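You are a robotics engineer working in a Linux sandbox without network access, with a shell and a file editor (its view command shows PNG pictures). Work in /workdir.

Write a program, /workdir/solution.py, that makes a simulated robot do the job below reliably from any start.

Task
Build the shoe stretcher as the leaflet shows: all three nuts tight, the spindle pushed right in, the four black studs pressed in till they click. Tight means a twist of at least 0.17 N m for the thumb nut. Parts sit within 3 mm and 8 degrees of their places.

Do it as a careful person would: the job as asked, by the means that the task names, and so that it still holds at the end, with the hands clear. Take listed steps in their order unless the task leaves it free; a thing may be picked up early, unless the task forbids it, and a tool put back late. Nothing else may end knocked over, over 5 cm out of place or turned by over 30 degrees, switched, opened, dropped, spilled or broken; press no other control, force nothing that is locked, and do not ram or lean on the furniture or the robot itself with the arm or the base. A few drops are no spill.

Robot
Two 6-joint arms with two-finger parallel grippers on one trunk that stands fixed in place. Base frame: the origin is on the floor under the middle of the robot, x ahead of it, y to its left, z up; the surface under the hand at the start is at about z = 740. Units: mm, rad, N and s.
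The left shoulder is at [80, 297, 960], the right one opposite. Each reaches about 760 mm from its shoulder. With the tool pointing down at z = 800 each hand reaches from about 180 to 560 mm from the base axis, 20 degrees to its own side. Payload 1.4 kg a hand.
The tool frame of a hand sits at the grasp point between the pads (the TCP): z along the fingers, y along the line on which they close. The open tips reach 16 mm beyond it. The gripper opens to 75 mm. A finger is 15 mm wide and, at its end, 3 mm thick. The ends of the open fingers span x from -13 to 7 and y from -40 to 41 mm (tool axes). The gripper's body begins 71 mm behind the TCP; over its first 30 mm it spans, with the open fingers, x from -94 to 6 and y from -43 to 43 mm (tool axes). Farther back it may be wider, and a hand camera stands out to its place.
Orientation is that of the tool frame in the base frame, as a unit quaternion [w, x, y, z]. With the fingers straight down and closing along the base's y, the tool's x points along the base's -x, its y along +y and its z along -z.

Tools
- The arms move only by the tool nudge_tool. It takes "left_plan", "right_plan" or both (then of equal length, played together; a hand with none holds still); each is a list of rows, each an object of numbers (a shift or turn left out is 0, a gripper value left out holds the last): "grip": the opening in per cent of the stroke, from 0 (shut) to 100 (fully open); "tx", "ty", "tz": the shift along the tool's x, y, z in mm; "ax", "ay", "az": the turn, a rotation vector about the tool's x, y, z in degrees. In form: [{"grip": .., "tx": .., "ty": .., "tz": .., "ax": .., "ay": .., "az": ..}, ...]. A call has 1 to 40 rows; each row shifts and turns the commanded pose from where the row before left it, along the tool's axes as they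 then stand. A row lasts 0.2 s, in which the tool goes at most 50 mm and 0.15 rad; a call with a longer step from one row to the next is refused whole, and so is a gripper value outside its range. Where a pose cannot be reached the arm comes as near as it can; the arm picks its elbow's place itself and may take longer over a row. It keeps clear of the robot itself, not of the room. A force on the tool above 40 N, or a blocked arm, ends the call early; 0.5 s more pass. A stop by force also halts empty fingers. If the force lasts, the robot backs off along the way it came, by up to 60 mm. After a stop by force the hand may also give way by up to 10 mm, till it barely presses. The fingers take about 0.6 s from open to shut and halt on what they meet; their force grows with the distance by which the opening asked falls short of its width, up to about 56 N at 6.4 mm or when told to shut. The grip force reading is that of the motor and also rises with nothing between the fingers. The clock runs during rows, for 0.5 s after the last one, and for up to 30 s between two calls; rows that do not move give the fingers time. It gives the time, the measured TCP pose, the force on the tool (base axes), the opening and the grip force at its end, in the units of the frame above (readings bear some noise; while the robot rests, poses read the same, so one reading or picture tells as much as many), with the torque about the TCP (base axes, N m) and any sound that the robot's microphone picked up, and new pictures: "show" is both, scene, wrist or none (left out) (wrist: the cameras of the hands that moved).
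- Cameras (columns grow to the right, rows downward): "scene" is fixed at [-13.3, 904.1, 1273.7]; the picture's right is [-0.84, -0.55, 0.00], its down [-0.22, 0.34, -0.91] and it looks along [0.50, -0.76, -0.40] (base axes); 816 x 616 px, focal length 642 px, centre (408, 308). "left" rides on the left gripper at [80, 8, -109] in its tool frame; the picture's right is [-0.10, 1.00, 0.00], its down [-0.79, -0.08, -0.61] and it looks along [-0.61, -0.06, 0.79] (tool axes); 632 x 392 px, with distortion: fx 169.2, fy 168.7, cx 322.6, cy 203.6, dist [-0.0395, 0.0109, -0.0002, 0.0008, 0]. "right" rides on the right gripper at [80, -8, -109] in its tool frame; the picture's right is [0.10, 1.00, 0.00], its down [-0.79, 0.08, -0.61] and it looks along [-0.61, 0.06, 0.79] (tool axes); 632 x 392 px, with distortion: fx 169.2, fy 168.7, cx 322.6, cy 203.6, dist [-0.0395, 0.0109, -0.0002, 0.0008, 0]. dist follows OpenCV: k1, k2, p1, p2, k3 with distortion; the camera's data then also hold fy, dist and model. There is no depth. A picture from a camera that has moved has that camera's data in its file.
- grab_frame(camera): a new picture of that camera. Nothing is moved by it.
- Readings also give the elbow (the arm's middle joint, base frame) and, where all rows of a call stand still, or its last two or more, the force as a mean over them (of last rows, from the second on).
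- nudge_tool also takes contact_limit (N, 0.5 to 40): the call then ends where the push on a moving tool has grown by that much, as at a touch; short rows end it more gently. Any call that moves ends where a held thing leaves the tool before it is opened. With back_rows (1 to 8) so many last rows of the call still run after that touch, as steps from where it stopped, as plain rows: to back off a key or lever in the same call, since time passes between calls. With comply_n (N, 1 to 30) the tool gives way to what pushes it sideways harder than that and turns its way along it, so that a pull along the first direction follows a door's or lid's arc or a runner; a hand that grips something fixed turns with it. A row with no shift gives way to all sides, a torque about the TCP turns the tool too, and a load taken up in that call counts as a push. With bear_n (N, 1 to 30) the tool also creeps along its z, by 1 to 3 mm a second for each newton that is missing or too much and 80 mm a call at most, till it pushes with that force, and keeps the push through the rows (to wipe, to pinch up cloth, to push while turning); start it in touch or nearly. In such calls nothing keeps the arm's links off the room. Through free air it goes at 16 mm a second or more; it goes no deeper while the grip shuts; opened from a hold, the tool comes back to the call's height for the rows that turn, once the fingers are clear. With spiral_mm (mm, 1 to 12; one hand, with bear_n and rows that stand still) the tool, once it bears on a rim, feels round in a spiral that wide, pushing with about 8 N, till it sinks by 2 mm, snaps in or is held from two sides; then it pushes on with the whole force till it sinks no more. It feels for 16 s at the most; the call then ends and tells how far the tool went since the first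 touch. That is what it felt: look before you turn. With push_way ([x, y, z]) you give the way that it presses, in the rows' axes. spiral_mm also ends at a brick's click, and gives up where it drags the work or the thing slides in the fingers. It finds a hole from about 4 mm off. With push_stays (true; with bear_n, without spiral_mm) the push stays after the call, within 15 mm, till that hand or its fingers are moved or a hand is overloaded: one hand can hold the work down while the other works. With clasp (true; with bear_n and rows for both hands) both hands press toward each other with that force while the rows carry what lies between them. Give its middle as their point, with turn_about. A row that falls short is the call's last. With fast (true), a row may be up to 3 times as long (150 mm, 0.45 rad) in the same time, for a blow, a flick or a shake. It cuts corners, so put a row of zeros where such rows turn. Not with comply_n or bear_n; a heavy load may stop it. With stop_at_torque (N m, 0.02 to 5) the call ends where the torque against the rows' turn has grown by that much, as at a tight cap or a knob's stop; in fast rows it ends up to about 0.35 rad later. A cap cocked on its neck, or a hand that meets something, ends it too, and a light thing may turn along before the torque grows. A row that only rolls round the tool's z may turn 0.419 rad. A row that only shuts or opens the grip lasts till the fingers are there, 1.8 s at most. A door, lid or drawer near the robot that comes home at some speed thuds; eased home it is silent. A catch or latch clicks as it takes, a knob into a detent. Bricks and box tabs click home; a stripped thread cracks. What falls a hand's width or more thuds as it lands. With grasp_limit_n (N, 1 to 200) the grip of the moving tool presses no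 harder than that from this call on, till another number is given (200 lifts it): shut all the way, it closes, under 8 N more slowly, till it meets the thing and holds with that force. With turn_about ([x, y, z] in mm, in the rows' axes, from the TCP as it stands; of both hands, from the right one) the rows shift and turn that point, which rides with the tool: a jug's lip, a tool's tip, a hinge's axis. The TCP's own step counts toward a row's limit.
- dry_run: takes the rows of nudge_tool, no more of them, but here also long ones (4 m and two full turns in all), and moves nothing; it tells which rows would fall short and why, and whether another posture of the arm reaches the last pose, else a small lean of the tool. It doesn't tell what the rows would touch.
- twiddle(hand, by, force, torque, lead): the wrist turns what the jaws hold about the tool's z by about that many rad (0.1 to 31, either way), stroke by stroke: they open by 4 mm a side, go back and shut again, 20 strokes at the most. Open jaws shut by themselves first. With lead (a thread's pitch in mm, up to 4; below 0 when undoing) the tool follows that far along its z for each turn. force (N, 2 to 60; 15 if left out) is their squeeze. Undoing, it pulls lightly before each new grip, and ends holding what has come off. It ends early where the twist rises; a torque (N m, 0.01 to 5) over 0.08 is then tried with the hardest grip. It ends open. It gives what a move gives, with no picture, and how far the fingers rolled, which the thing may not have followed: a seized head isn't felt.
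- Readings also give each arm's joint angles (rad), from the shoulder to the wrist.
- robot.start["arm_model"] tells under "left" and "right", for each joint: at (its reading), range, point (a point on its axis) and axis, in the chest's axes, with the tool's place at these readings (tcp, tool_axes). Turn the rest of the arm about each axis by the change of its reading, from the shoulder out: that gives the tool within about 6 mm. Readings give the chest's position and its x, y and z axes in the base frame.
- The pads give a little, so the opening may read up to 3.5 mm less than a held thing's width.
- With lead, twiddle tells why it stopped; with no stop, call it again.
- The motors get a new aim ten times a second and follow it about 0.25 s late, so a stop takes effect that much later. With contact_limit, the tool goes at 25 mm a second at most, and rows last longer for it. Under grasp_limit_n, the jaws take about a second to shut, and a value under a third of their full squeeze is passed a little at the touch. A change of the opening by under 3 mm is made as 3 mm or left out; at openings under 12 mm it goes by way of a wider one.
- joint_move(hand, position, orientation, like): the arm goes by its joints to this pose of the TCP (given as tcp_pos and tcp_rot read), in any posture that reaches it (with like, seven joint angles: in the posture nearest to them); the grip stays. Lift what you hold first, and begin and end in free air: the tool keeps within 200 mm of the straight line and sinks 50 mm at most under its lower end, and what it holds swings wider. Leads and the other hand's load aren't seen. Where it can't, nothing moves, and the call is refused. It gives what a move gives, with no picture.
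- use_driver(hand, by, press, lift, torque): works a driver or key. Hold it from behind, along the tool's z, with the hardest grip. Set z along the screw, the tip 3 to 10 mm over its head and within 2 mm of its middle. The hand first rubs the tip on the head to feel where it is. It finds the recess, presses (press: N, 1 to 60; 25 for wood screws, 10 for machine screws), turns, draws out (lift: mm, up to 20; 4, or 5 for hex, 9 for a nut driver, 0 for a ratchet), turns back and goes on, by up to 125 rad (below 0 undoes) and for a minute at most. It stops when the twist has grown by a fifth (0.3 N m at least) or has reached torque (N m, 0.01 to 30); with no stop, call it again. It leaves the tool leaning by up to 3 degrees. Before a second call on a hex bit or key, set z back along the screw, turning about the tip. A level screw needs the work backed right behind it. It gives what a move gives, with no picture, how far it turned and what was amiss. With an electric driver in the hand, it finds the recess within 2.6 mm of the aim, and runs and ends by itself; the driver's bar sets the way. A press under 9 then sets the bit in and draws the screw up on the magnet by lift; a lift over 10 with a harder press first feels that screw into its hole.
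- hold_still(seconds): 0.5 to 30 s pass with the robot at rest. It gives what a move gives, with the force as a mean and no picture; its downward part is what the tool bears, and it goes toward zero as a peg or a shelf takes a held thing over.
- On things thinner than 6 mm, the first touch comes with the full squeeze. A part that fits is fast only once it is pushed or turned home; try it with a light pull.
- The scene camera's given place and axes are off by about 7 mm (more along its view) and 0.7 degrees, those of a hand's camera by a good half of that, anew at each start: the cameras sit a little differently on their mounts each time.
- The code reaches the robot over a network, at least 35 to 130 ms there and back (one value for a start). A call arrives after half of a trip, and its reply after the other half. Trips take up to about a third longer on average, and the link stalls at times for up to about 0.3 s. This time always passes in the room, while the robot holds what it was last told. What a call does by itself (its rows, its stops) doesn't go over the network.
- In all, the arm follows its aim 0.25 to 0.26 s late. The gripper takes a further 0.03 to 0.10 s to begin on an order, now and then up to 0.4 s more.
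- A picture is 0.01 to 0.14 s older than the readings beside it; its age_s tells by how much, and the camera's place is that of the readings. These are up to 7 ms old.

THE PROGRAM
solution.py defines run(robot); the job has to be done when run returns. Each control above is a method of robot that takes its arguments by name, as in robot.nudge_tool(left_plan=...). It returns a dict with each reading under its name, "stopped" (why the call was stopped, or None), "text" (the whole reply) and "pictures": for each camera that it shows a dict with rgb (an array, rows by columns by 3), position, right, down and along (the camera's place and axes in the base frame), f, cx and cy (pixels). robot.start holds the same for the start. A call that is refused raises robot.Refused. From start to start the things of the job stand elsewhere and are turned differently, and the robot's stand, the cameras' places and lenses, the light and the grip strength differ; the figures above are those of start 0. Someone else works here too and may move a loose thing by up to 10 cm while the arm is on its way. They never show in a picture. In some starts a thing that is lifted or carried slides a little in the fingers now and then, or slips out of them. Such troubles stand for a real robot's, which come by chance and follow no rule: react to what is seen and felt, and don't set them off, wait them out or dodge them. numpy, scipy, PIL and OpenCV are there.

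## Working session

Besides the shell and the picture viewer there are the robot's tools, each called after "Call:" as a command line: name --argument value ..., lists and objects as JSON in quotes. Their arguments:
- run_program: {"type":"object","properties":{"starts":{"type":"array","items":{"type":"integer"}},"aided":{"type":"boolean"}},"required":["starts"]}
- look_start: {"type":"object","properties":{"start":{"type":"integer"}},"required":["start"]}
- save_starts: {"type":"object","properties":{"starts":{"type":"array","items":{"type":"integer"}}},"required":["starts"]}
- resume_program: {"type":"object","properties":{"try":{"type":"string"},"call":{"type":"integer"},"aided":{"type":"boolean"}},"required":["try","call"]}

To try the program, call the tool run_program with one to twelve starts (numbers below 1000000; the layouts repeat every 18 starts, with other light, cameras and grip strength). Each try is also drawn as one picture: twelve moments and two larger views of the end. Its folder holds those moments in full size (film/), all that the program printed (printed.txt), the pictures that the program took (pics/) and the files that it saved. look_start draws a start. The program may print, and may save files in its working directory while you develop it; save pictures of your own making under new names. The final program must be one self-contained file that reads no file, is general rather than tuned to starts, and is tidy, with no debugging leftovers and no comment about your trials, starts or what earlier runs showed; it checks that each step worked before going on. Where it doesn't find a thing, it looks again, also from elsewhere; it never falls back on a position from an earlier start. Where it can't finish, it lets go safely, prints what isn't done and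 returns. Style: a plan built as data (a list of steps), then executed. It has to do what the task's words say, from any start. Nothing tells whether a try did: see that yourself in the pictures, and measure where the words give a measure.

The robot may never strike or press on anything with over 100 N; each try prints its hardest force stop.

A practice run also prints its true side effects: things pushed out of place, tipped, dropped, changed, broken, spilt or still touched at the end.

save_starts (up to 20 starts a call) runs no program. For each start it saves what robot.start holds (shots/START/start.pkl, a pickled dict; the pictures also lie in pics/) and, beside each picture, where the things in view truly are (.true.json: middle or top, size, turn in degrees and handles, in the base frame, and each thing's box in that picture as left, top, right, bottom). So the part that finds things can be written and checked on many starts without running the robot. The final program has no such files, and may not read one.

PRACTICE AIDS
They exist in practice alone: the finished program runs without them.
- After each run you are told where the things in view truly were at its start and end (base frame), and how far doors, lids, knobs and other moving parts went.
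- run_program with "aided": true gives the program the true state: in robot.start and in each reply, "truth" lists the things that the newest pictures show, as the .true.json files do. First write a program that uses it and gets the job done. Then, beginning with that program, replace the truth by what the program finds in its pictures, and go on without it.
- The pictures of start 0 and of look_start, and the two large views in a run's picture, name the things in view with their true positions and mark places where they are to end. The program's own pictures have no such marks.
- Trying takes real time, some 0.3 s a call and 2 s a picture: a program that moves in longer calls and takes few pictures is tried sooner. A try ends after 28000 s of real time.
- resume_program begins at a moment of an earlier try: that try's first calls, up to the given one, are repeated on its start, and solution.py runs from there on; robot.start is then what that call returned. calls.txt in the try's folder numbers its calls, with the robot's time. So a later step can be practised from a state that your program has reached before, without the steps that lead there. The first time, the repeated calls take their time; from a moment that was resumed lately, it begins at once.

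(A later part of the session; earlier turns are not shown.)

```bash
cd /workdir; ls src dev runs; wc -l src/*.py
```

```text
dev:
__pycache__
armerr.py
armerr2.py
ba.py
core.py
crop.py
cstat.py
det1.py
det2.py
det3.py
det4.py
det5.py
det6.py
fitfinger.py
fitfinger2.py
fitparts.py
fitparts2.py
geo.py
kin0.py
lay.py
models.py
par.json
plan1.py
plot.py
rect.py
replay.py
t1.py
t2.py
t3.py
t5.py
view.py
xlib.py

runs:
002_start0
003_start2
004_start2
005_start17
006_start2
006_start5
007_start2
008_start2
009_start2
010_start2
011_start2
012_start2
013_start2
014_start2
015_start2
016_start2
017_start2
018_start0
018_start1
018_start10
018_start11
018_start2
018_start3
018_start4
018_start5
018_start6
018_start7
018_start8
018_start9
019_start2

src:
build.py
exp.py
hook.py
lab.py
lab2.py
p0_head.py
p1_shapes.py
p2_arm.py
p3_see.py
p4_world.py
p5_site.py
p6_plan.py
p7_hand.py
p8_job.py
p9_build.py
surv.py
     6 src/build.py
   100 src/exp.py
   104 src/hook.py
    21 src/lab.py
    88 src/lab2.py
   109 src/p0_head.py
   261 src/p1_shapes.py
    45 src/p2_arm.py
   264 src/p3_see.py
   332 src/p4_world.py
    69 src/p5_site.py
   206 src/p6_plan.py
   141 src/p7_hand.py
   281 src/p8_job.py
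   290 src/p9_build.py
    12 src/surv.py
  2329 total
```

```bash
cd /workdir; cat src/p0_head.py src/p7_hand.py
```

```text
"""Builds the shoe stretcher.

The wrist cameras find the parts by fitting outline models to their pictures. The same fits
calibrate the arms and show how a part lies in the fingers. PLAN, at the end of the file, lists
the steps of the leaflet; each step is carried out, checked and, if need be, repeated.
Units are mm and rad; a pose is a 4x4 matrix.
"""
import copy
import itertools
from dataclasses import dataclass
from functools import cached_property

import cv2
import numpy as np
from scipy.interpolate import PchipInterpolator
from scipy.spatial import ConvexHull, HalfspaceIntersection
from scipy.spatial.transform import Rotation

TABLE = 740.0
DEG = np.pi / 180
X, Y, Z = np.eye(3)


class Trouble(Exception):
    """A step did not go as intended and has to be begun again."""


# ---------------------------------------------------------------- poses

def unit(v):
    v = np.asarray(v, float)
    return v / np.maximum(np.linalg.norm(v, axis=-1, keepdims=True), 1e-12)


def norm(v):
    return np.linalg.norm(v, axis=-1)


def pose(place=(0, 0, 0), turn=None):
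    """The pose at a place, turned by a rotation vector or matrix."""
    T = np.eye(4)
    T[:3, 3] = place
    if turn is not None:
        turn = np.asarray(turn, float)
        T[:3, :3] = turn if turn.ndim == 2 else cv2.Rodrigues(turn)[0]
    return T


def shift(x=0.0, y=0.0, z=0.0):
    return pose((x, y, z))


def spin(axis, degrees, about=(0, 0, 0)):
    """A turn about an axis through a point."""
    T = pose(turn=np.asarray(axis) * degrees * DEG)
    T[:3, 3] = about - T[:3, :3] @ about
    return T


def flat(x, y, yaw=0.0, z=TABLE):
    return pose((x, y, z), Z * yaw * DEG)


def inverse(T):
    return pose(-T[:3, :3].T @ T[:3, 3], T[:3, :3].T)


def carry(T, points):
    return np.asarray(points, float) @ T[:3, :3].T + T[:3, 3]


def turn_of(T):
    return Rotation.from_matrix(T[:3, :3]).as_rotvec()


def yaw_of(T):
    return np.arctan2(T[1, 0], T[0, 0]) / DEG


def gap_between(A, B):
    """Distance in mm and angle in degrees between two poses."""
    return norm(A[:3, 3] - B[:3, 3]), norm(turn_of(inverse(A) @ B)) / DEG


def blend(A, B, share):
    T = A @ pose(turn=turn_of(inverse(A) @ B) * share)
    T[:3, 3] = A[:3, 3] + (B[:3, 3] - A[:3, 3]) * share
    return T


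def nudge(move):
    """The pose of a small move, given as (turn, shift)."""
    return pose(move[3:], move[:3])


def move_of(T):
    return np.r_[turn_of(T), T[:3, 3]]


def scatter(degrees, mm):
    """The covariance of a small move; each spread is one number or one for each axis."""
    return np.diag(np.r_[np.ones(3) * degrees * DEG, np.ones(3) * mm] ** 2)


def twist_map(T):
    """Maps a small (turn, shift) in the axes of T to one about the base origin."""
    M = np.kron(np.eye(2), T[:3, :3])
    M[3:, :3] = np.cross(T[:3, 3], T[:3, :3].T).T
    return M


# ---------------------------------------------------------------- moving

class Hand(Arm):
    """Moves one arm. Goals are true poses; the aim is the commanded pose, in the arm's own reckoning."""

    def __init__(self, world, name, robot):
        super().__init__(world, name)
        self.robot, self.load, self.parked, self.adrift = robot, None, False, False
        self.take_in(robot.start)
        self.read(robot.start)
        self.aim = self.reading
        self.find_mount(robot.start["pictures"][name])

    def take_in(self, reply):
        self.text, self.joints = reply.get("text") or "", reply[f"{self.name}_joint angles"]

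    def call(self, control, **options):
        """Uses a control of the robot. False if the move was stopped or fell short."""
        try:
            reply = getattr(self.robot, control)(**options)
        except self.robot.Refused as refusal:
            self.aim, self.adrift = self.reading, True
            raise Trouble(f"the robot refused a move: {refusal}") from None
        self.take_in(reply)
        for arm in self.world.arms:
            arm.read(reply)
        done = not reply["stopped"] and "out of reach" not in self.text
        if not done:
            self.aim, self.adrift = self.reading, True
        if self.load and "left the tool" in self.text:
            raise Trouble(f"the {self.drop().kind} slipped out")
        return done

    def drop(self):
        """Notes that the hand no longer has its load."""
        thing, self.load = self.load, None
        self.world.lose(thing)
        return thing

    def reset_aim(self):
        """After a stop the command is only roughly known; a joint move sets it anew."""
        if self.adrift:
            self.aim, self.adrift = self.reading, False
            self.call("joint_move", hand=self.name, position=self.aim[:3, 3].tolist(), like=list(self.joints),
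                      orientation=np.roll(Rotation.from_matrix(self.aim[:3, :3]).as_quat(), 1).tolist())

    def rows(self, aims, pace, degrees_a_row):
        """Rows that lead through the aims, each with the aim at which it ends."""
        here = self.aim
        for aim in aims:
            mm, degrees = gap_between(here, aim)
            count, start = max(1, int(np.ceil(max(mm / pace, degrees / degrees_a_row) - 1e-6))), here
            for k in range(1, count + 1):
                there = blend(start, aim, k / count)
                move = move_of(inverse(here) @ there) / np.repeat([DEG, 1], 3)
                yield dict(zip(("ax", "ay", "az", "tx", "ty", "tz"), move.round(4).tolist())), there
                here = there

    def drive(self, aims, pace, opening=None, **options):
        """Goes through aims at so many mm a row. False if it was stopped on the way."""
        steps = list(self.rows(aims, pace, 24 if options.get("fast") else min(8.4, pace / 2)))
        if opening is not None:
            steps[0][0]["grip"] = float(np.clip(opening / 0.75, 0, 100))
        for first in range(0, len(steps), 40):
            part = steps[first:first + 40]
            self.aim = part[-1][1]
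            if not self.call("nudge_tool", **{f"{self.name}_plan": [row for row, _ in part]}, **options):
                return False
        return True

    def go(self, goals, pace, opening=None, **options):
        return self.drive([self.reading_for(T) for T in goals], pace, opening, **options)

    def ease(self, goal, pace):
        """Goes on down to a goal, allowing for how far the tool now trails its command sideways."""
        lag = np.clip(self.aim[:3, 3] - self.reading[:3, 3], -2, 2) * (0.8, 0.8, 0)
        return self.drive([shift(*lag) @ self.reading_for(goal)], pace)

    def rise(self, mm, pace=14):
        self.drive([shift(z=mm) @ self.aim], pace)

    def grip(self, opening):
        self.drive([self.aim], 1, opening)

    def sweep(self, A, B):
        """Poses from A to B along which the joints turn evenly and the height changes evenly."""
        qa, qb = arm_joints(self.side, A), arm_joints(self.side, B)
        count = int(max(np.abs(qb - qa).max() / 0.068, gap_between(A, B)[0] / 18)) + 1
        path = np.array([arm_chain(self.side, q)[6] for q in np.linspace(qa, qb, count + 1)])
        path[:, 2, 3] = np.linspace(A[2, 3], B[2, 3], count + 1)
        path[0], path[-1] = A, B
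        return path

    def drawn_in(self, T):
        """The tool upright and near the shoulder, on the same bearing and with the same roll."""
        q = arm_joints(self.side, T)
        place = arm_base(self.side) + (360 * np.cos(q[0]), 360 * np.sin(q[0]), -110)
        return tool_pose(place, (q[0] + np.clip(q[5], -1.6, 1.6)) / DEG)

    def path_to(self, goal, terrain, opening):
        """A path that keeps the hand and its load above the terrain."""
        here, paths = self.pose(), []
        margin = (13 if self.load else 24) + 35 * bool(self.world.lost)
        points = [finger_probes(opening), finger_probes(self.opening), BODY_PROBES]
        points += [carry(self.load.local, self.load.shape.laden(self.load.load()).probes)] if self.load else []
        for stations in ([here, goal], [here, self.drawn_in(here), self.drawn_in(goal), goal]):
            path = np.vstack([self.sweep(A, B) for A, B in zip(stations, stations[1:])])
            needed = np.maximum(terrain.depth(2, path, np.vstack(points)) + margin, 0)
            apart = np.abs(np.arange(len(path))[:, None] - np.arange(len(path)))
            lifts = (needed - 8 * np.maximum(apart - 2, 0)).max(1).clip(0)
            path[:, 2, 3] += lifts
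            q = arm_joints(self.side, path)
            beyond = np.maximum(JOINT_LOW - q, q - JOINT_HIGH).clip(0).max()
            path = [path[0]] * (1 + (lifts[0] > 8)) + [*path[2:-1:2]] + [path[-1]] * (1 + (lifts[-1] > 8)) + [goal]
            paths.append((len(path) + lifts.max() / 5 + 500 * beyond, path))
        return min(paths, key=lambda entry: entry[0])[1]

    def travel(self, goal, terrain, opening=None):
        self.reset_aim()
        self.parked = False
        path = self.path_to(goal, terrain, self.opening if opening is None else opening)
        if not self.go(path, 45, opening) and gap_between(self.pose(), goal)[0] > 12:
            raise Trouble(f"the {self.name} hand did not get to its goal")

    def snapshot(self):
        return self.world.view(self, self.robot.grab_frame(camera=self.name)["pictures"][self.name])

    def look(self, *wanted):
        """Updates the things near the camera; tells for each wanted one whether it is about where it should be."""
        world, view = self.world, self.snapshot()
        near = [(norm(t.middle() - view.pose[:3, 3]), t) for t in world.things
                if t.kind in LOOKS and not t.holder and t not in wanted and view.inside(view.project(t.middle()))]
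        for distance, thing in sorted(near, key=lambda entry: entry[0] / np.sqrt(entry[1].shape.radius))[:4]:
            if distance < 400:
                world.track(self, view, thing, ())
        for thing in wanted:
            thing.unsettle(thing.play(0.3, 0.5))
        self.view = view
        return [world.track(self, view, thing) for thing in wanted]
```

```bash
cd /workdir; cat src/p8_job.py
```

```text
# ---------------------------------------------------------------- the bench

SURVEY = (((400, 120, 920), -15, 20), ((450, 380, 920), 10, 28), ((330, 300, 900), 0, 8))
FIXTURES, PARTS = ("leaflet", "board", "rack"), [kind for kind in LOOKS if kind not in ("board", "rack")]
WORK_ZONE, SPINDLE_LANE = np.array([(-118, -50), (152, 50)]), np.array([(-372, -24), (-110, 24)])


def outside(box_corners, points):
    """How far points lie outside a rectangle."""
    return np.maximum(box_corners[0] - points[..., :2], points[..., :2] - box_corners[1]).max(-1)


class Bench:
    """Finds the things on the table, takes them and puts them down."""

    def __init__(self, robot):
        self.world = World()
        self.hands = self.world.arms = [Hand(self.world, name, robot) for name in SIDES]
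        self.table, self.reserved = None, np.zeros(MAP_SIZE, bool)
        self.setbacks, self.dice = 0, np.random.default_rng(0)

    def whim(self, size):
        """After a setback, a random addition to the costs makes the next attempt a different one."""
        return self.dice.random(size) * 0.6 * self.setbacks

    def terrain(self, but=None):
        return Terrain(self.world.bodies(but))

    def park(self, hand):
        if not hand.parked:
            hand.travel(tool_pose((230, 500 * hand.side, 950), 40 * hand.side), self.terrain(hand.load))
            hand.parked = True

    def move(self, hand, goal, opening=None):
        for other in self.hands:
            if other is not hand:
                self.park(other)
        hand.travel(goal, self.terrain(hand.load), opening)

    def survey_poses(self):
        return [(hand, tool_pose((x, y * hand.side, z), yaw * hand.side, tilt))
                for hand in self.hands for (x, y, z), yaw, tilt in SURVEY]

    def survey(self):
        """Looks over the table from both sides, and charts its edges and the leaflet."""
        shots = []
        for hand, T in self.survey_poses():
            self.move(hand, T, 75)
            shots.append((hand, hand.reading, hand.snapshot()))
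            self.world.observe(hand, shots[-1][2], [kind for kind in LOOKS if kind not in ("link", "spindle", "stud")])
            shots[-1][2].blurred.clear()
        for hand, reading, view in shots:
            view.pose = hand.pose_for(reading) @ hand.mount
        bare, white = (chart_colour([view for _, _, view in shots], colour) for colour in (BARE, WHITE))
        self.table, leaflet = table_room(bare), leaflet_pose(bare, white)
        if leaflet is not None and not self.world.named("leaflet"):
            Thing(self.world, "leaflet", leaflet @ shift(y=-8), scatter(0, 0))
        self.complete()

    def viewpoints(self, spot, count):
        """Hands and tool poses from which a spot is seen well, from different sides."""
        terrain, options, chosen = self.terrain(), [], []
        for hand, turn, tilt, far in itertools.product(self.hands, range(-90, 91, 30), (0, 15, 30, 45), (115, 170)):
            bearing = np.arctan2(*(spot - arm_base(hand.side))[1::-1]) / DEG
            T = tool_pose((*spot[:2], TABLE + 15), bearing + turn, tilt) @ shift(-30, 0, -far)
            if terrain.depth(2, T, np.vstack([finger_probes(75), BODY_PROBES])) < -20 and not hand.load:
                options.append((reach_cost(hand, T) + abs(turn) / 90 + abs(tilt - 15) / 40 + far / 200, hand, T))
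        for cost, hand, T in sorted(options, key=lambda option: option[0]):
            if np.isfinite(cost) and len(chosen) < count and all(gap_between(T, S)[1] > 50 for _, S in chosen):
                chosen.append((hand, T))
        return chosen

    def missing(self):
        """The kinds to look for: parts that are unaccounted for, or what they lie on."""
        world = self.world
        holders = [kind for kind in HOLDERS if not world.named(kind) and (world.loads[kind] or kind == "frame")]
        riding = [kind for holder in holders for kind, _ in world.loads[holder]]
        return holders + [kind for kind in PARTS[1:] if len(world.named(kind)) + riding.count(kind) < COUNTS[kind]]

    def lookouts(self):
        """Where to look from: around the places where things were lost, then all over the table."""
        for spot in self.world.lost:
            yield from ((*viewpoint, (spot, 220)) for viewpoint in self.viewpoints(spot, 3))
        for x, y in ((380, 0), (380, -260), (380, 260), (620, -250), (620, 0), (620, 250), (620, 470), (240, 130),
                     (240, -130), (350, 470), (400, -470)):
            yield from ((*viewpoint, None) for viewpoint in self.viewpoints(np.array([x, y, TABLE]), 1))
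        yield from ((*viewpoint, None) for viewpoint in self.survey_poses())

    def complete(self):
        """Looks around until every part is accounted for."""
        lookouts = self.lookouts()
        while self.missing():
            hand, T, area = next(lookouts, (None, None, None))
            if not hand:
                raise Trouble(f"not found: {', '.join(self.missing())}")
            self.move(hand, T, 75)
            view = hand.snapshot()
            self.world.observe(hand, view, self.look_alikes(*self.missing()), area=area)
            if self.missing() and self.world.lost:
                self.world.observe(hand, view, self.missing(), True, area)
        self.world.lost.clear()

    def look_alikes(self, *kinds):
        """These kinds, and the loose parts that may have been taken for them."""
        colours = {LOOKS[kind][0] for kind in kinds}
        return sorted({*kinds, *(t.kind for t in self.world.things
                                 if t.kind in PARTS and not t.holder and LOOKS[t.kind][0] in colours)})

    def confirm(self, hand, thing):
        """Looks at a thing that is about to be taken; True if it is what and where it was thought to be."""
        world, before = self.world, thing.pose()
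        seen = hand.look(*filter(None, [thing.holder]), thing)
        if thing.holder and seen[0] is False and not seen[-1]:
            world.lose(thing.holder)
        elif not thing.holder and thing.kind != "frame" and (not seen[-1] or thing.nearest > 240):
            world.observe(hand, hand.view, self.look_alikes(thing.kind), before[2, 2] < 0.9, (thing.middle(), 140))
        if thing in world.things and not seen[-1]:
            world.lose(thing)
        return thing in world.things and np.all(np.array(gap_between(before, thing.pose())) < (14, 8))

    def grasp(self, hand, thing, grip):
        """From above the grip, goes down and closes."""
        hand.go([shift(z=9) @ thing.pose() @ grip.tool], 14)
        if hand.look(thing) == [False] and thing.score < 0.3:
            self.world.lose(thing)
            raise Trouble(f"the {thing.kind} has been moved")
        tool = thing.pose() @ grip.tool
        hand.ease(shift(z=-1.5) @ tool, 4)
        if hand.pose()[2, 3] > tool[2, 3] + 4:
            raise Trouble(f"the fingers did not get down beside the {thing.kind}")
        hand.grip(0)
        if hand.opening < 1.5 or (abs(hand.opening + 1 - grip.width) > 4 and np.allclose(grip.tool, grip.square)):
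            raise Trouble(f"the fingers did not close properly on the {thing.kind}")
        thing.place(thing.pose(), scatter(2, 1.5), hand)
        hand.load = thing

    def lift(self, hand, grip):
        """Lifts what was grasped and sees how it lies in the fingers."""
        thing = hand.load
        hand.rise(22, 8)
        hand.look()
        poses = [blend(hand.pose() @ inverse(grip.square), thing.pose(), share) for share in (0, 0.3, 0.6, 1)]
        poses = poses[:1 if np.allclose(grip.tool, grip.square) else None]
        if thing.kind == "bearing":
            poses.append(poses[0] @ spin(Z, 90))
        if not self.world.choose(hand, hand.view, thing, poses, scatter(3, 2)):
            self.check_load(hand, [self.world.track(hand, hand.view, thing, (10, 20))])

    def check_load(self, hand, seen):
        if hand.opening < 1.5:
            raise Trouble(f"the {hand.drop().kind} slipped out")
        if seen[-1] is False:
            raise Trouble(f"it is not clear how the {hand.load.kind} lies in the fingers")

    def take(self, find, goals):
        """Picks up the thing that find names. Gives the hand, the grip and the routes onward."""
        for _ in range(5):
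            self.complete()
            thing = find()
            routes = Routes(self, thing, goals())
            hand, grip, opening = routes.first()
            self.move(hand, self.above(hand, thing.pose() @ grip.tool), opening)
            if self.confirm(hand, thing):
                self.grasp(hand, thing, grip)
                self.lift(hand, grip)
                return hand, grip, routes
        raise Trouble("a part was not where it had been seen")

    @staticmethod
    def above(hand, tool):
        """The pose from which to look at a grip."""
        return shift(z=HOVER if np.isfinite(reach_cost(hand, shift(z=HOVER) @ tool)) else 30) @ tool

    def bring(self, find, goals):
        """Takes a thing, by way of stops if need be, until a hand holds it so that it can go to one of the goals."""
        for _ in range(6):
            hand, grip, routes = self.take(find, goals)
            goal, stop = routes.next(hand, grip)
            if goal:
                return hand, goal
            self.set_down(hand, stop)
            if not routes.goals:
                return None, None
        raise Trouble("a part could not be brought round")

    def set_down(self, hand, T):
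        thing = hand.load
        self.move(hand, shift(z=15) @ T @ inverse(thing.local))
        self.check_load(hand, hand.look(thing))
        hand.go([shift(z=-3.5) @ T @ inverse(thing.local)], 4)
        T = shift(*(thing.middle() - carry(T, thing.shape.middle))[:2]) @ T
        self.let_go(hand, 14)
        thing.place(T, on_table(T, 2, 1.5) + scatter(3, 0.3) * (T[2, 2] < 0.99))
        if hand.look(thing) == [False]:
            self.world.lose(thing)

    def let_go(self, hand, spare):
        """Opens the fingers by so much and rises clear; the load stays where it is."""
        thing, hand.load = hand.load, None
        if thing:
            thing.place(thing.pose(), scatter(1, 1))
        hand.grip(hand.opening + spare)
        hand.rise(max(mm for mm in (20, 35, 50) if mm == 20 or np.isfinite(reach_cost(hand, shift(z=mm) @ hand.pose()))))

    def recover(self):
        """After a setback: puts down what is held and raises the hands."""
        for hand in self.hands:
            if hand.load and hand.opening > 1.5:
                held = np.rec.array([(inverse(hand.load.local),) * 2 + (hand.opening + 1, 0, False)], dtype=GRIP)
                self.set_down(hand, Routes(self, hand.load, []).next(hand, held[0])[1])
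            elif not hand.parked:
                if hand.load:
                    hand.drop()
                self.let_go(hand, 12)

    def withdraw(self):
        """Lets go of everything and takes the hands clear."""
        for action in (self.recover, *(lambda hand=hand: self.park(hand) for hand in self.hands)):
            try:
                action()
            except Trouble as trouble:
                print(f"While withdrawing: {trouble}.")

    def choose_site(self):
        """Where the frame is to lie: in easy reach, with a free lane for the spindle and few parts in the way."""
        frame = self.world.named("frame")[0]
        sites = np.array([frame.pose()] + [flat(x, y, yaw) for x in range(280, 461, 10) for y in range(-130, 131, 10)
                                           for yaw in range(-122, -57, 8)])
        yaws = np.arctan2(sites[:, 1, 0], sites[:, 0, 0]) / DEG
        cost = (norm(sites[:, :2, 3] - (350, 0)) / 90) ** 2 + ((yaws + 90) / 30) ** 2 + self.whim(len(sites))
        cost[0] -= 1.5
        spots = carry_each(sites, np.array([(-90, 13, 0), (27, 24, 0), (27, -24, 0), (112, 16, 0), (112, -16, 0),
                                            (-260, 0, 0), (-150, 0, 0)]))
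        reach = np.array([norm((spots - arm_base(side))[..., :2]) for side in SIDES.values()])
        cost += 0.1 * np.maximum(reach - 465, 240 - reach).min(0).clip(0).sum(1) + 0.1 * (280 - spots[..., 0].min(1)).clip(0)
        corners = carry_each(sites, np.array(box(*WORK_ZONE.T.ravel(), 0, 0)))
        cost += 0.3 * (25 - lookup(self.table, corners).min(1)).clip(0)
        back, gaps = np.linalg.inv(sites), {}
        for thing in self.world.things:
            if thing is not frame and not thing.holder:
                points = carry(thing.pose(), thing.shape.laden(thing.load()).probes)
                points = carry_each(back, thin(points[points[:, 2] < TABLE + 60] * (1, 1, 0), 8))
                gap = gaps[thing] = outside(WORK_ZONE, points).min(1)
                if thing.kind in FIXTURES:
                    gap = np.minimum(gap, outside(SPINDLE_LANE, points).min(1))
                    cost += 0.03 * (35 - gap).clip(0) + 2 * (8 - gap).clip(0)
                else:
                    cost += np.where(gap < 14, 2.5, 0.04 * (40 - gap).clip(0))
        return sites[cost.argmin()]

    def lay_frame(self):
        """Clears a site and lays the frame there."""
        self.complete()
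        site = self.choose_site()
        self.reserved = outside(WORK_ZONE, carry(inverse(site), np.dstack([MAP_POINTS, np.zeros(MAP_SIZE)]))) < 10

        def in_the_way():
            return next((t for t in self.world.things if t.kind in PARTS[1:] and not t.holder and outside(
                WORK_ZONE, carry(inverse(site) @ t.pose(), t.shape.probes)).min() < 12), None)

        while in_the_way():
            thing = in_the_way()
            self.bring(lambda: self.nearest(thing.kind, thing.middle()), list)
        if np.any(np.array(gap_between(self.frame().pose(), site)) > (8, 6)):
            reserved, self.reserved = self.reserved, np.zeros(MAP_SIZE, bool)
            hand, _ = self.bring(self.frame, lambda: [[site]])
            self.set_down(hand, site)
            self.reserved = reserved
            self.complete()
        if np.any(np.array(gap_between(self.frame().pose(), site)) > (25, 15)):
            raise Trouble("the frame is not at its site")

    def frame(self):
        return self.world.named("frame")[0]

    def nearest(self, kind, spot):
        """Of the parts of a kind that are not yet built in, the nearest to a spot."""
        loose = [t for t in self.world.named(kind) if t.holder not in self.world.named("frame")]
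        return min(loose, key=lambda t: norm(t.middle() - spot))
```

```bash
cd /workdir; cat src/p9_build.py
```

```text
# ---------------------------------------------------------------- building

@dataclass
class Seat:
    """A part's place in the frame's axes, and heights above it: where the part first meets the work, where the
    fingers let go, and where it then rests. The seat moves with the toe blocks named as its guides."""
    kind: str
    place: np.ndarray
    entry: float
    release: float = 0.0
    rest: float = 0.0
    pivot: tuple = (0, 0, 0)
    guides: tuple = ()


TOE_PLACES = {"left toe": shift(80, 22, 4), "right toe": shift(80, -22, 4)}
PECKS = [(r * np.cos(2.4 * k), r * np.sin(2.4 * k), 0.8 * r * np.sin(1.7 * k)) for k in range(20) for r in [0.55 * k ** 0.5]]
NUT_GRIP, NUT_OPENING, NUT_PRESS, TIGHT = 20.5, 32, 22, 0.24


class Builder(Bench):
    """The operations that put the stretcher together."""

    def spot(self, seat):
        frame, place = self.frame(), seat.place.copy()
        guided = [t.local @ inverse(TOE_PLACES[t.kind]) @ place for t in frame.riders() if t.kind in seat.guides]
        place[:2, 3] = np.mean(guided or [place], axis=0)[:2, 3]
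        return frame.pose() @ place

    def offset(self, thing, seat):
        """How far a thing's pivot is from where it is to end, in the frame's axes."""
        return carry(inverse(self.spot(seat)), carry(thing.pose(), seat.pivot)) - seat.pivot

    def occupant(self, seat):
        self.complete()
        return next((t for t in self.frame().riders() if t.kind == seat.kind and norm(self.offset(t, seat)[1:2]) < 5
                     and (t.kind == "spindle" or norm(self.offset(t, seat)[:2]) < 5)), None)

    def sight(self, hand, *things):
        """Sees how the frame and the hand's load now lie."""
        frame = self.frame()
        seen = hand.look(frame, *filter(None, [*things, hand.load]))
        if hand.load:
            self.check_load(hand, seen)
        if seen[0] is False and frame.score < 0.35:
            self.world.lose(frame)
            raise Trouble("the frame has been moved")

    def bring_to(self, seat, stations):
        """Gives the hand that holds a part for this seat, and the turn of the part that it is to keep."""
        twins = SHAPES[seat.kind].twins()
        hand, goal = self.bring(lambda: self.nearest(seat.kind, self.spot(seat)[:3, 3]),
                                lambda: [[self.spot(seat) @ T @ twin for T in stations] for twin in twins])
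        return hand, min(twins, key=lambda twin: gap_between(self.spot(seat) @ twin, goal[0])[1])

    def insert(self, seat):
        """Lowers a part onto its seat. Where it lands on a rim, it is raised and tried again a little aside."""
        hand, twin = self.bring_to(seat, [shift(z=seat.release)])
        thing, peck = hand.load, 0
        lowest = seat.release - (1 if seat.release > seat.rest else 5)

        def tool(height):
            x, y, yaw = PECKS[peck]
            return self.spot(seat) @ shift(x, y, height) @ twin @ spin(Z, yaw, seat.pivot) @ inverse(thing.local)

        self.move(hand, tool(seat.entry + 15))
        self.sight(hand)
        hand.go([tool(seat.entry + 5)], 4)
        self.sight(hand)
        aim = seat.entry - 7
        hand.ease(tool(aim), 3)
        for _ in range(45):
            height = self.offset(thing, seat)[2]
            if height < seat.release + 2.5 and aim <= lowest:
                return hand, twin
            if height > max(aim + 4.5, seat.release + 2.5):
                peck, aim = peck + 1, height - 7
                if peck == len(PECKS):
                    break
                if peck % 5 == 0:
                    hand.go([tool(height + 6)], 4)
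                    self.sight(hand)
                    aim = min(height, self.offset(thing, seat)[2]) - 7
                hand.go([tool(aim + 13), tool(aim + 10), tool(aim)], 4)
            else:
                peck, aim = 0, max(height - 16, lowest)
                hand.go([tool(aim)], 5)
        raise Trouble(f"the {seat.kind} did not go in")

    def height_on(self, hand, thing, seat):
        """Sees how high a part that was let go sits above its place."""
        frame = self.frame()
        frame.unsettle(frame.play(1, 1))
        self.sight(hand)
        turned = pose(turn=thing.shape.alike(np.eye(4), thing.local)[:3, :3])
        poses = [self.spot(seat) @ shift(z=height) @ turned for height in np.arange(seat.rest, seat.entry + 2, 3)]
        if not self.world.choose(hand, hand.view, thing, poses, scatter(1.2, 1)):
            self.world.lose(thing)
            raise Trouble(f"the {seat.kind} is not on its seat")
        return self.offset(thing, seat)[2]

    def leave(self, hand, seat, twin):
        thing = hand.load
        self.let_go(hand, 8)
        thing.place(self.spot(seat) @ shift(z=seat.rest) @ twin, scatter(0.7, 0.7), self.frame())
        return self.height_on(hand, thing, seat)

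    def fit(self, seat):
        """Puts a part on its seat."""
        thing = self.occupant(seat)
        if thing and self.offset(thing, seat)[2] < seat.rest + 2:
            return
        if thing:
            thing.place(thing.pose(), scatter(1, 1))
        hand, twin = self.insert(seat)
        if self.leave(hand, seat, twin) > seat.rest + 2:
            raise Trouble(f"the {seat.kind} did not go right down")

    def press_stud(self, seat):
        """Sets a stud in its socket and presses until it clicks."""
        if self.occupant(seat):
            return
        hand, twin = self.insert(seat)
        start, clicked = hand.aim, False
        for depth in range(8, 41, 4):
            hand.drive([shift(z=-depth) @ start], 4)
            clicked = "heard" in hand.text and any(sound in hand.text for sound in ("snap", "click"))
            if clicked:
                break
        hand.drive([shift(z=4) @ start], 8)
        if not clicked:
            raise Trouble("a stud did not click")
        self.leave(hand, seat, twin)

    def stroke_for(self, seat):
        """The hand that can turn a nut farthest at one go, and the tool's yaws along that stroke."""
        centre, options = carry(self.spot(seat), Z * NUT_GRIP), []
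        for hand, span in itertools.product(self.hands, (200, 160, 120, 80)):
            bearing = np.arctan2(*(centre - arm_base(hand.side))[1::-1]) / DEG
            for middle in (0, 60, -60):
                yaws = bearing + middle + np.linspace(span / 2, -span / 2, span // 20 + 1)
                cost = reach_cost(hand, np.array([tool_pose(centre + Z * z, yaw) for yaw in yaws for z in (-15, 30)]))
                options.append((cost.mean() - span / 40 + 0.5 * hand.parked, len(options), hand, yaws))
        cost, _, hand, yaws = min(options)
        if np.isinf(cost):
            raise Trouble("a nut is out of reach")
        return hand, yaws

    def tighten(self, seat):
        """Spins a nut down stroke by stroke, and tightens it while pressing the frame onto the table."""
        self.fit(seat)
        nut, (hand, yaws) = self.occupant(seat), self.stroke_for(seat)

        def tool(yaw, lower=0.0):
            return tool_pose(carry(self.spot(seat), Z * (height + NUT_GRIP - lower)), yaw)

        height = self.offset(nut, seat)[2]
        self.move(hand, tool(yaws[0], -25), NUT_OPENING)
        for _ in range(round(11 * 360 / np.ptp(yaws))):
            self.frame().unsettle(self.frame().play(1.5, 1.5))
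            nut.unsettle(scatter(0.1, (0.1, 0.1, 0.3)))
            self.sight(hand, nut)
            height = max(self.offset(nut, seat)[2], 0)
            hand.go([tool(yaws[0])], 6)
            if height > 0.9 + np.ptp(yaws) / 360:
                hand.drive([hand.aim] + [hand.reading_for(tool(yaw, 1.5)) for yaw in yaws[1:]], 60, 0, fast=True)
            elif self.bear_and_turn(hand, tool, yaws):
                return self.let_go(hand, 10)
            if abs(hand.opening + 1 - PINCHES["nut"][0].width) > 4:
                raise Trouble("the fingers are not round the nut")
            nut.local = shift(z=-min(np.ptp(yaws) / 360, height)) @ nut.local
            hand.drive([hand.aim] + [hand.reading_for(tool(yaw, -2)) for yaw in yaws[-2::-1]], 60, NUT_OPENING, fast=True)
        raise Trouble("a nut did not get tight")

    def bear_and_turn(self, hand, tool, yaws):
        """One slow stroke under pressure; True as soon as the nut is tight."""
        hand.drive([hand.aim, hand.reading_for(tool(yaws[0], NUT_PRESS))], 8, 0)
        yaw, twist = yaws[0], 0.0
        while twist < TIGHT and yaw > yaws[-1]:
            yaw = max(yaw - (16 if twist < 0.1 else 5), yaws[-1])
            hand.go([tool(yaw, NUT_PRESS)], 20)
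            twist = hand.torque[2]
        hand.go([tool(yaw + 2.5, NUT_PRESS), tool(yaw + 2.5)], 8)
        return twist >= TIGHT

    def feed(self, hand, seat, twin, depths):
        """Pushes the spindle along its bore to these distances from home; where it catches, it is tried a little aside."""
        spindle, frame = hand.load, self.frame()

        def tool(depth, peck=0):
            return self.spot(seat) @ shift(depth, *(1.6 * np.array(PECKS[peck][:2]))) @ twin @ inverse(spindle.local)

        for depth in depths:
            for peck in range(8):
                hand.go([tool(depth - 14, peck)] * (peck > 0) + [tool(depth, peck)], 8)
                frame.unsettle(frame.play(1, 3))
                self.sight(hand)
                if self.offset(spindle, seat)[0] > depth - 8:
                    break
            else:
                raise Trouble("the spindle caught in its bore")

    def push_spindle(self, seat):
        """Feeds the spindle through the heel by its rod, then pushes it home by its handle."""
        if not self.occupant(seat):
            hand, twin = self.bring_to(seat, [shift(-195), shift(-88)])
            spindle = hand.load
            for above in (20, 0):
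                self.move(hand, shift(z=20) @ self.spot(seat) @ shift(-195) @ twin @ inverse(spindle.local)) if above \
                    else hand.go([self.spot(seat) @ shift(-195) @ twin @ inverse(spindle.local)], 5)
                self.sight(hand)
            self.feed(hand, seat, twin, (-168, -88))
            self.let_go(hand, 20)
            spindle.place(spindle.pose(), scatter(1, 1), self.frame())
        spindle = self.occupant(seat)
        spindle.local = spindle.shape.alike(spindle.local, np.eye(4))
        grips = grips_on("spindle", [HANDLE])
        grips = grips[np.abs(grips.tool[:, 2, 1]) < 0.1]
        routes = Routes(self, spindle, [[spindle.pose(), self.spot(seat)]], grips)
        hand, grip, opening = routes.first()
        self.move(hand, self.above(hand, spindle.pose() @ grip.tool), opening)
        self.sight(hand, spindle)
        self.grasp(hand, spindle, grip)
        self.sight(hand)
        self.feed(hand, seat, np.eye(4), [depth for depth in (-44, -4) if depth > self.offset(spindle, seat)[0]])
        hand.go([self.spot(seat) @ shift(10) @ inverse(spindle.local)], 3)
        self.let_go(hand, 14)
        spindle.place(self.spot(seat), scatter(0.5, (2, 0.5, 0.5)), self.frame())
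        self.frame().unsettle(self.frame().play(2, 5))
        self.sight(hand, spindle)
        if self.offset(spindle, seat)[0] < -2:
            raise Trouble("the spindle is not right in")


# ---------------------------------------------------------------- the plan

def toe_seat(kind, side):
    return Seat(kind, TOE_PLACES[kind], 47, pivot=(TOE_HOLE[0], side * TOE_HOLE[1], 0))


def nut_seat(x, y, z):
    return Seat("nut", shift(x, y, z), 12, 6, 6)


def stud_seat(toe, side, x, y, z):
    return Seat("stud", TOE_PLACES[toe] @ shift(x, side * y, z - 6), 6, 1.5, guides=(toe,))


TOES = {"right toe": -1, "left toe": 1}
PLAN = [
    ("look over the table", Builder.survey),
    ("lay the frame", Builder.lay_frame),
    *((f"fit the {toe} block", Builder.fit, toe_seat(toe, side)) for toe, side in TOES.items()),
    ("fit the wedge", Builder.fit, Seat("wedge", shift(71, 0, 4), 36, 10, guides=tuple(TOES))),
    ("fit the bearing", Builder.fit, Seat("bearing", shift(27, 0, 4), 31, 13, guides=tuple(TOES))),
    ("fit the heel block", Builder.fit, Seat("heel", shift(-92.1, 0, 4), 46, pivot=(2.1, 13.5, 0))),
    ("fit the link plate", Builder.fit, Seat("link", shift(27, 0, 35), 16, 10)),
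    ("tighten the right nut", Builder.tighten, nut_seat(27, -24, 39)),
    ("tighten the left nut", Builder.tighten, nut_seat(27, 24, 39)),
    ("tighten the heel nut", Builder.tighten, nut_seat(-90, 13.5, 38)),
    ("push the spindle in", Builder.push_spindle, Seat("spindle", shift(-48, 0, 18.3), 0)),
    *((f"press the {row} stud into the {toe} block", Builder.press_stud, stud_seat(toe, side, *socket))
      for row, socket in zip(("rear", "front"), TOE_SOCKETS) for toe, side in TOES.items()),
]
ATTEMPTS = 6


def carry_out(builder, name, operation, *details):
    """Does one step, beginning it again after each setback. True when it is done."""
    for builder.setbacks in range(ATTEMPTS):
        try:
            if builder.setbacks:
                builder.recover()
            operation(builder, *details)
            print(f"Done: {name}.")
            return True
        except Trouble as trouble:
            print(f"Setback ({name}): {trouble}.")
    return False


def run(robot):
    builder = Builder(robot)
    for number, step in enumerate(PLAN):
        if not carry_out(builder, *step):
            print("Not done:", "; ".join(name for name, *_ in PLAN[number:]))
            break
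    builder.withdraw()
```

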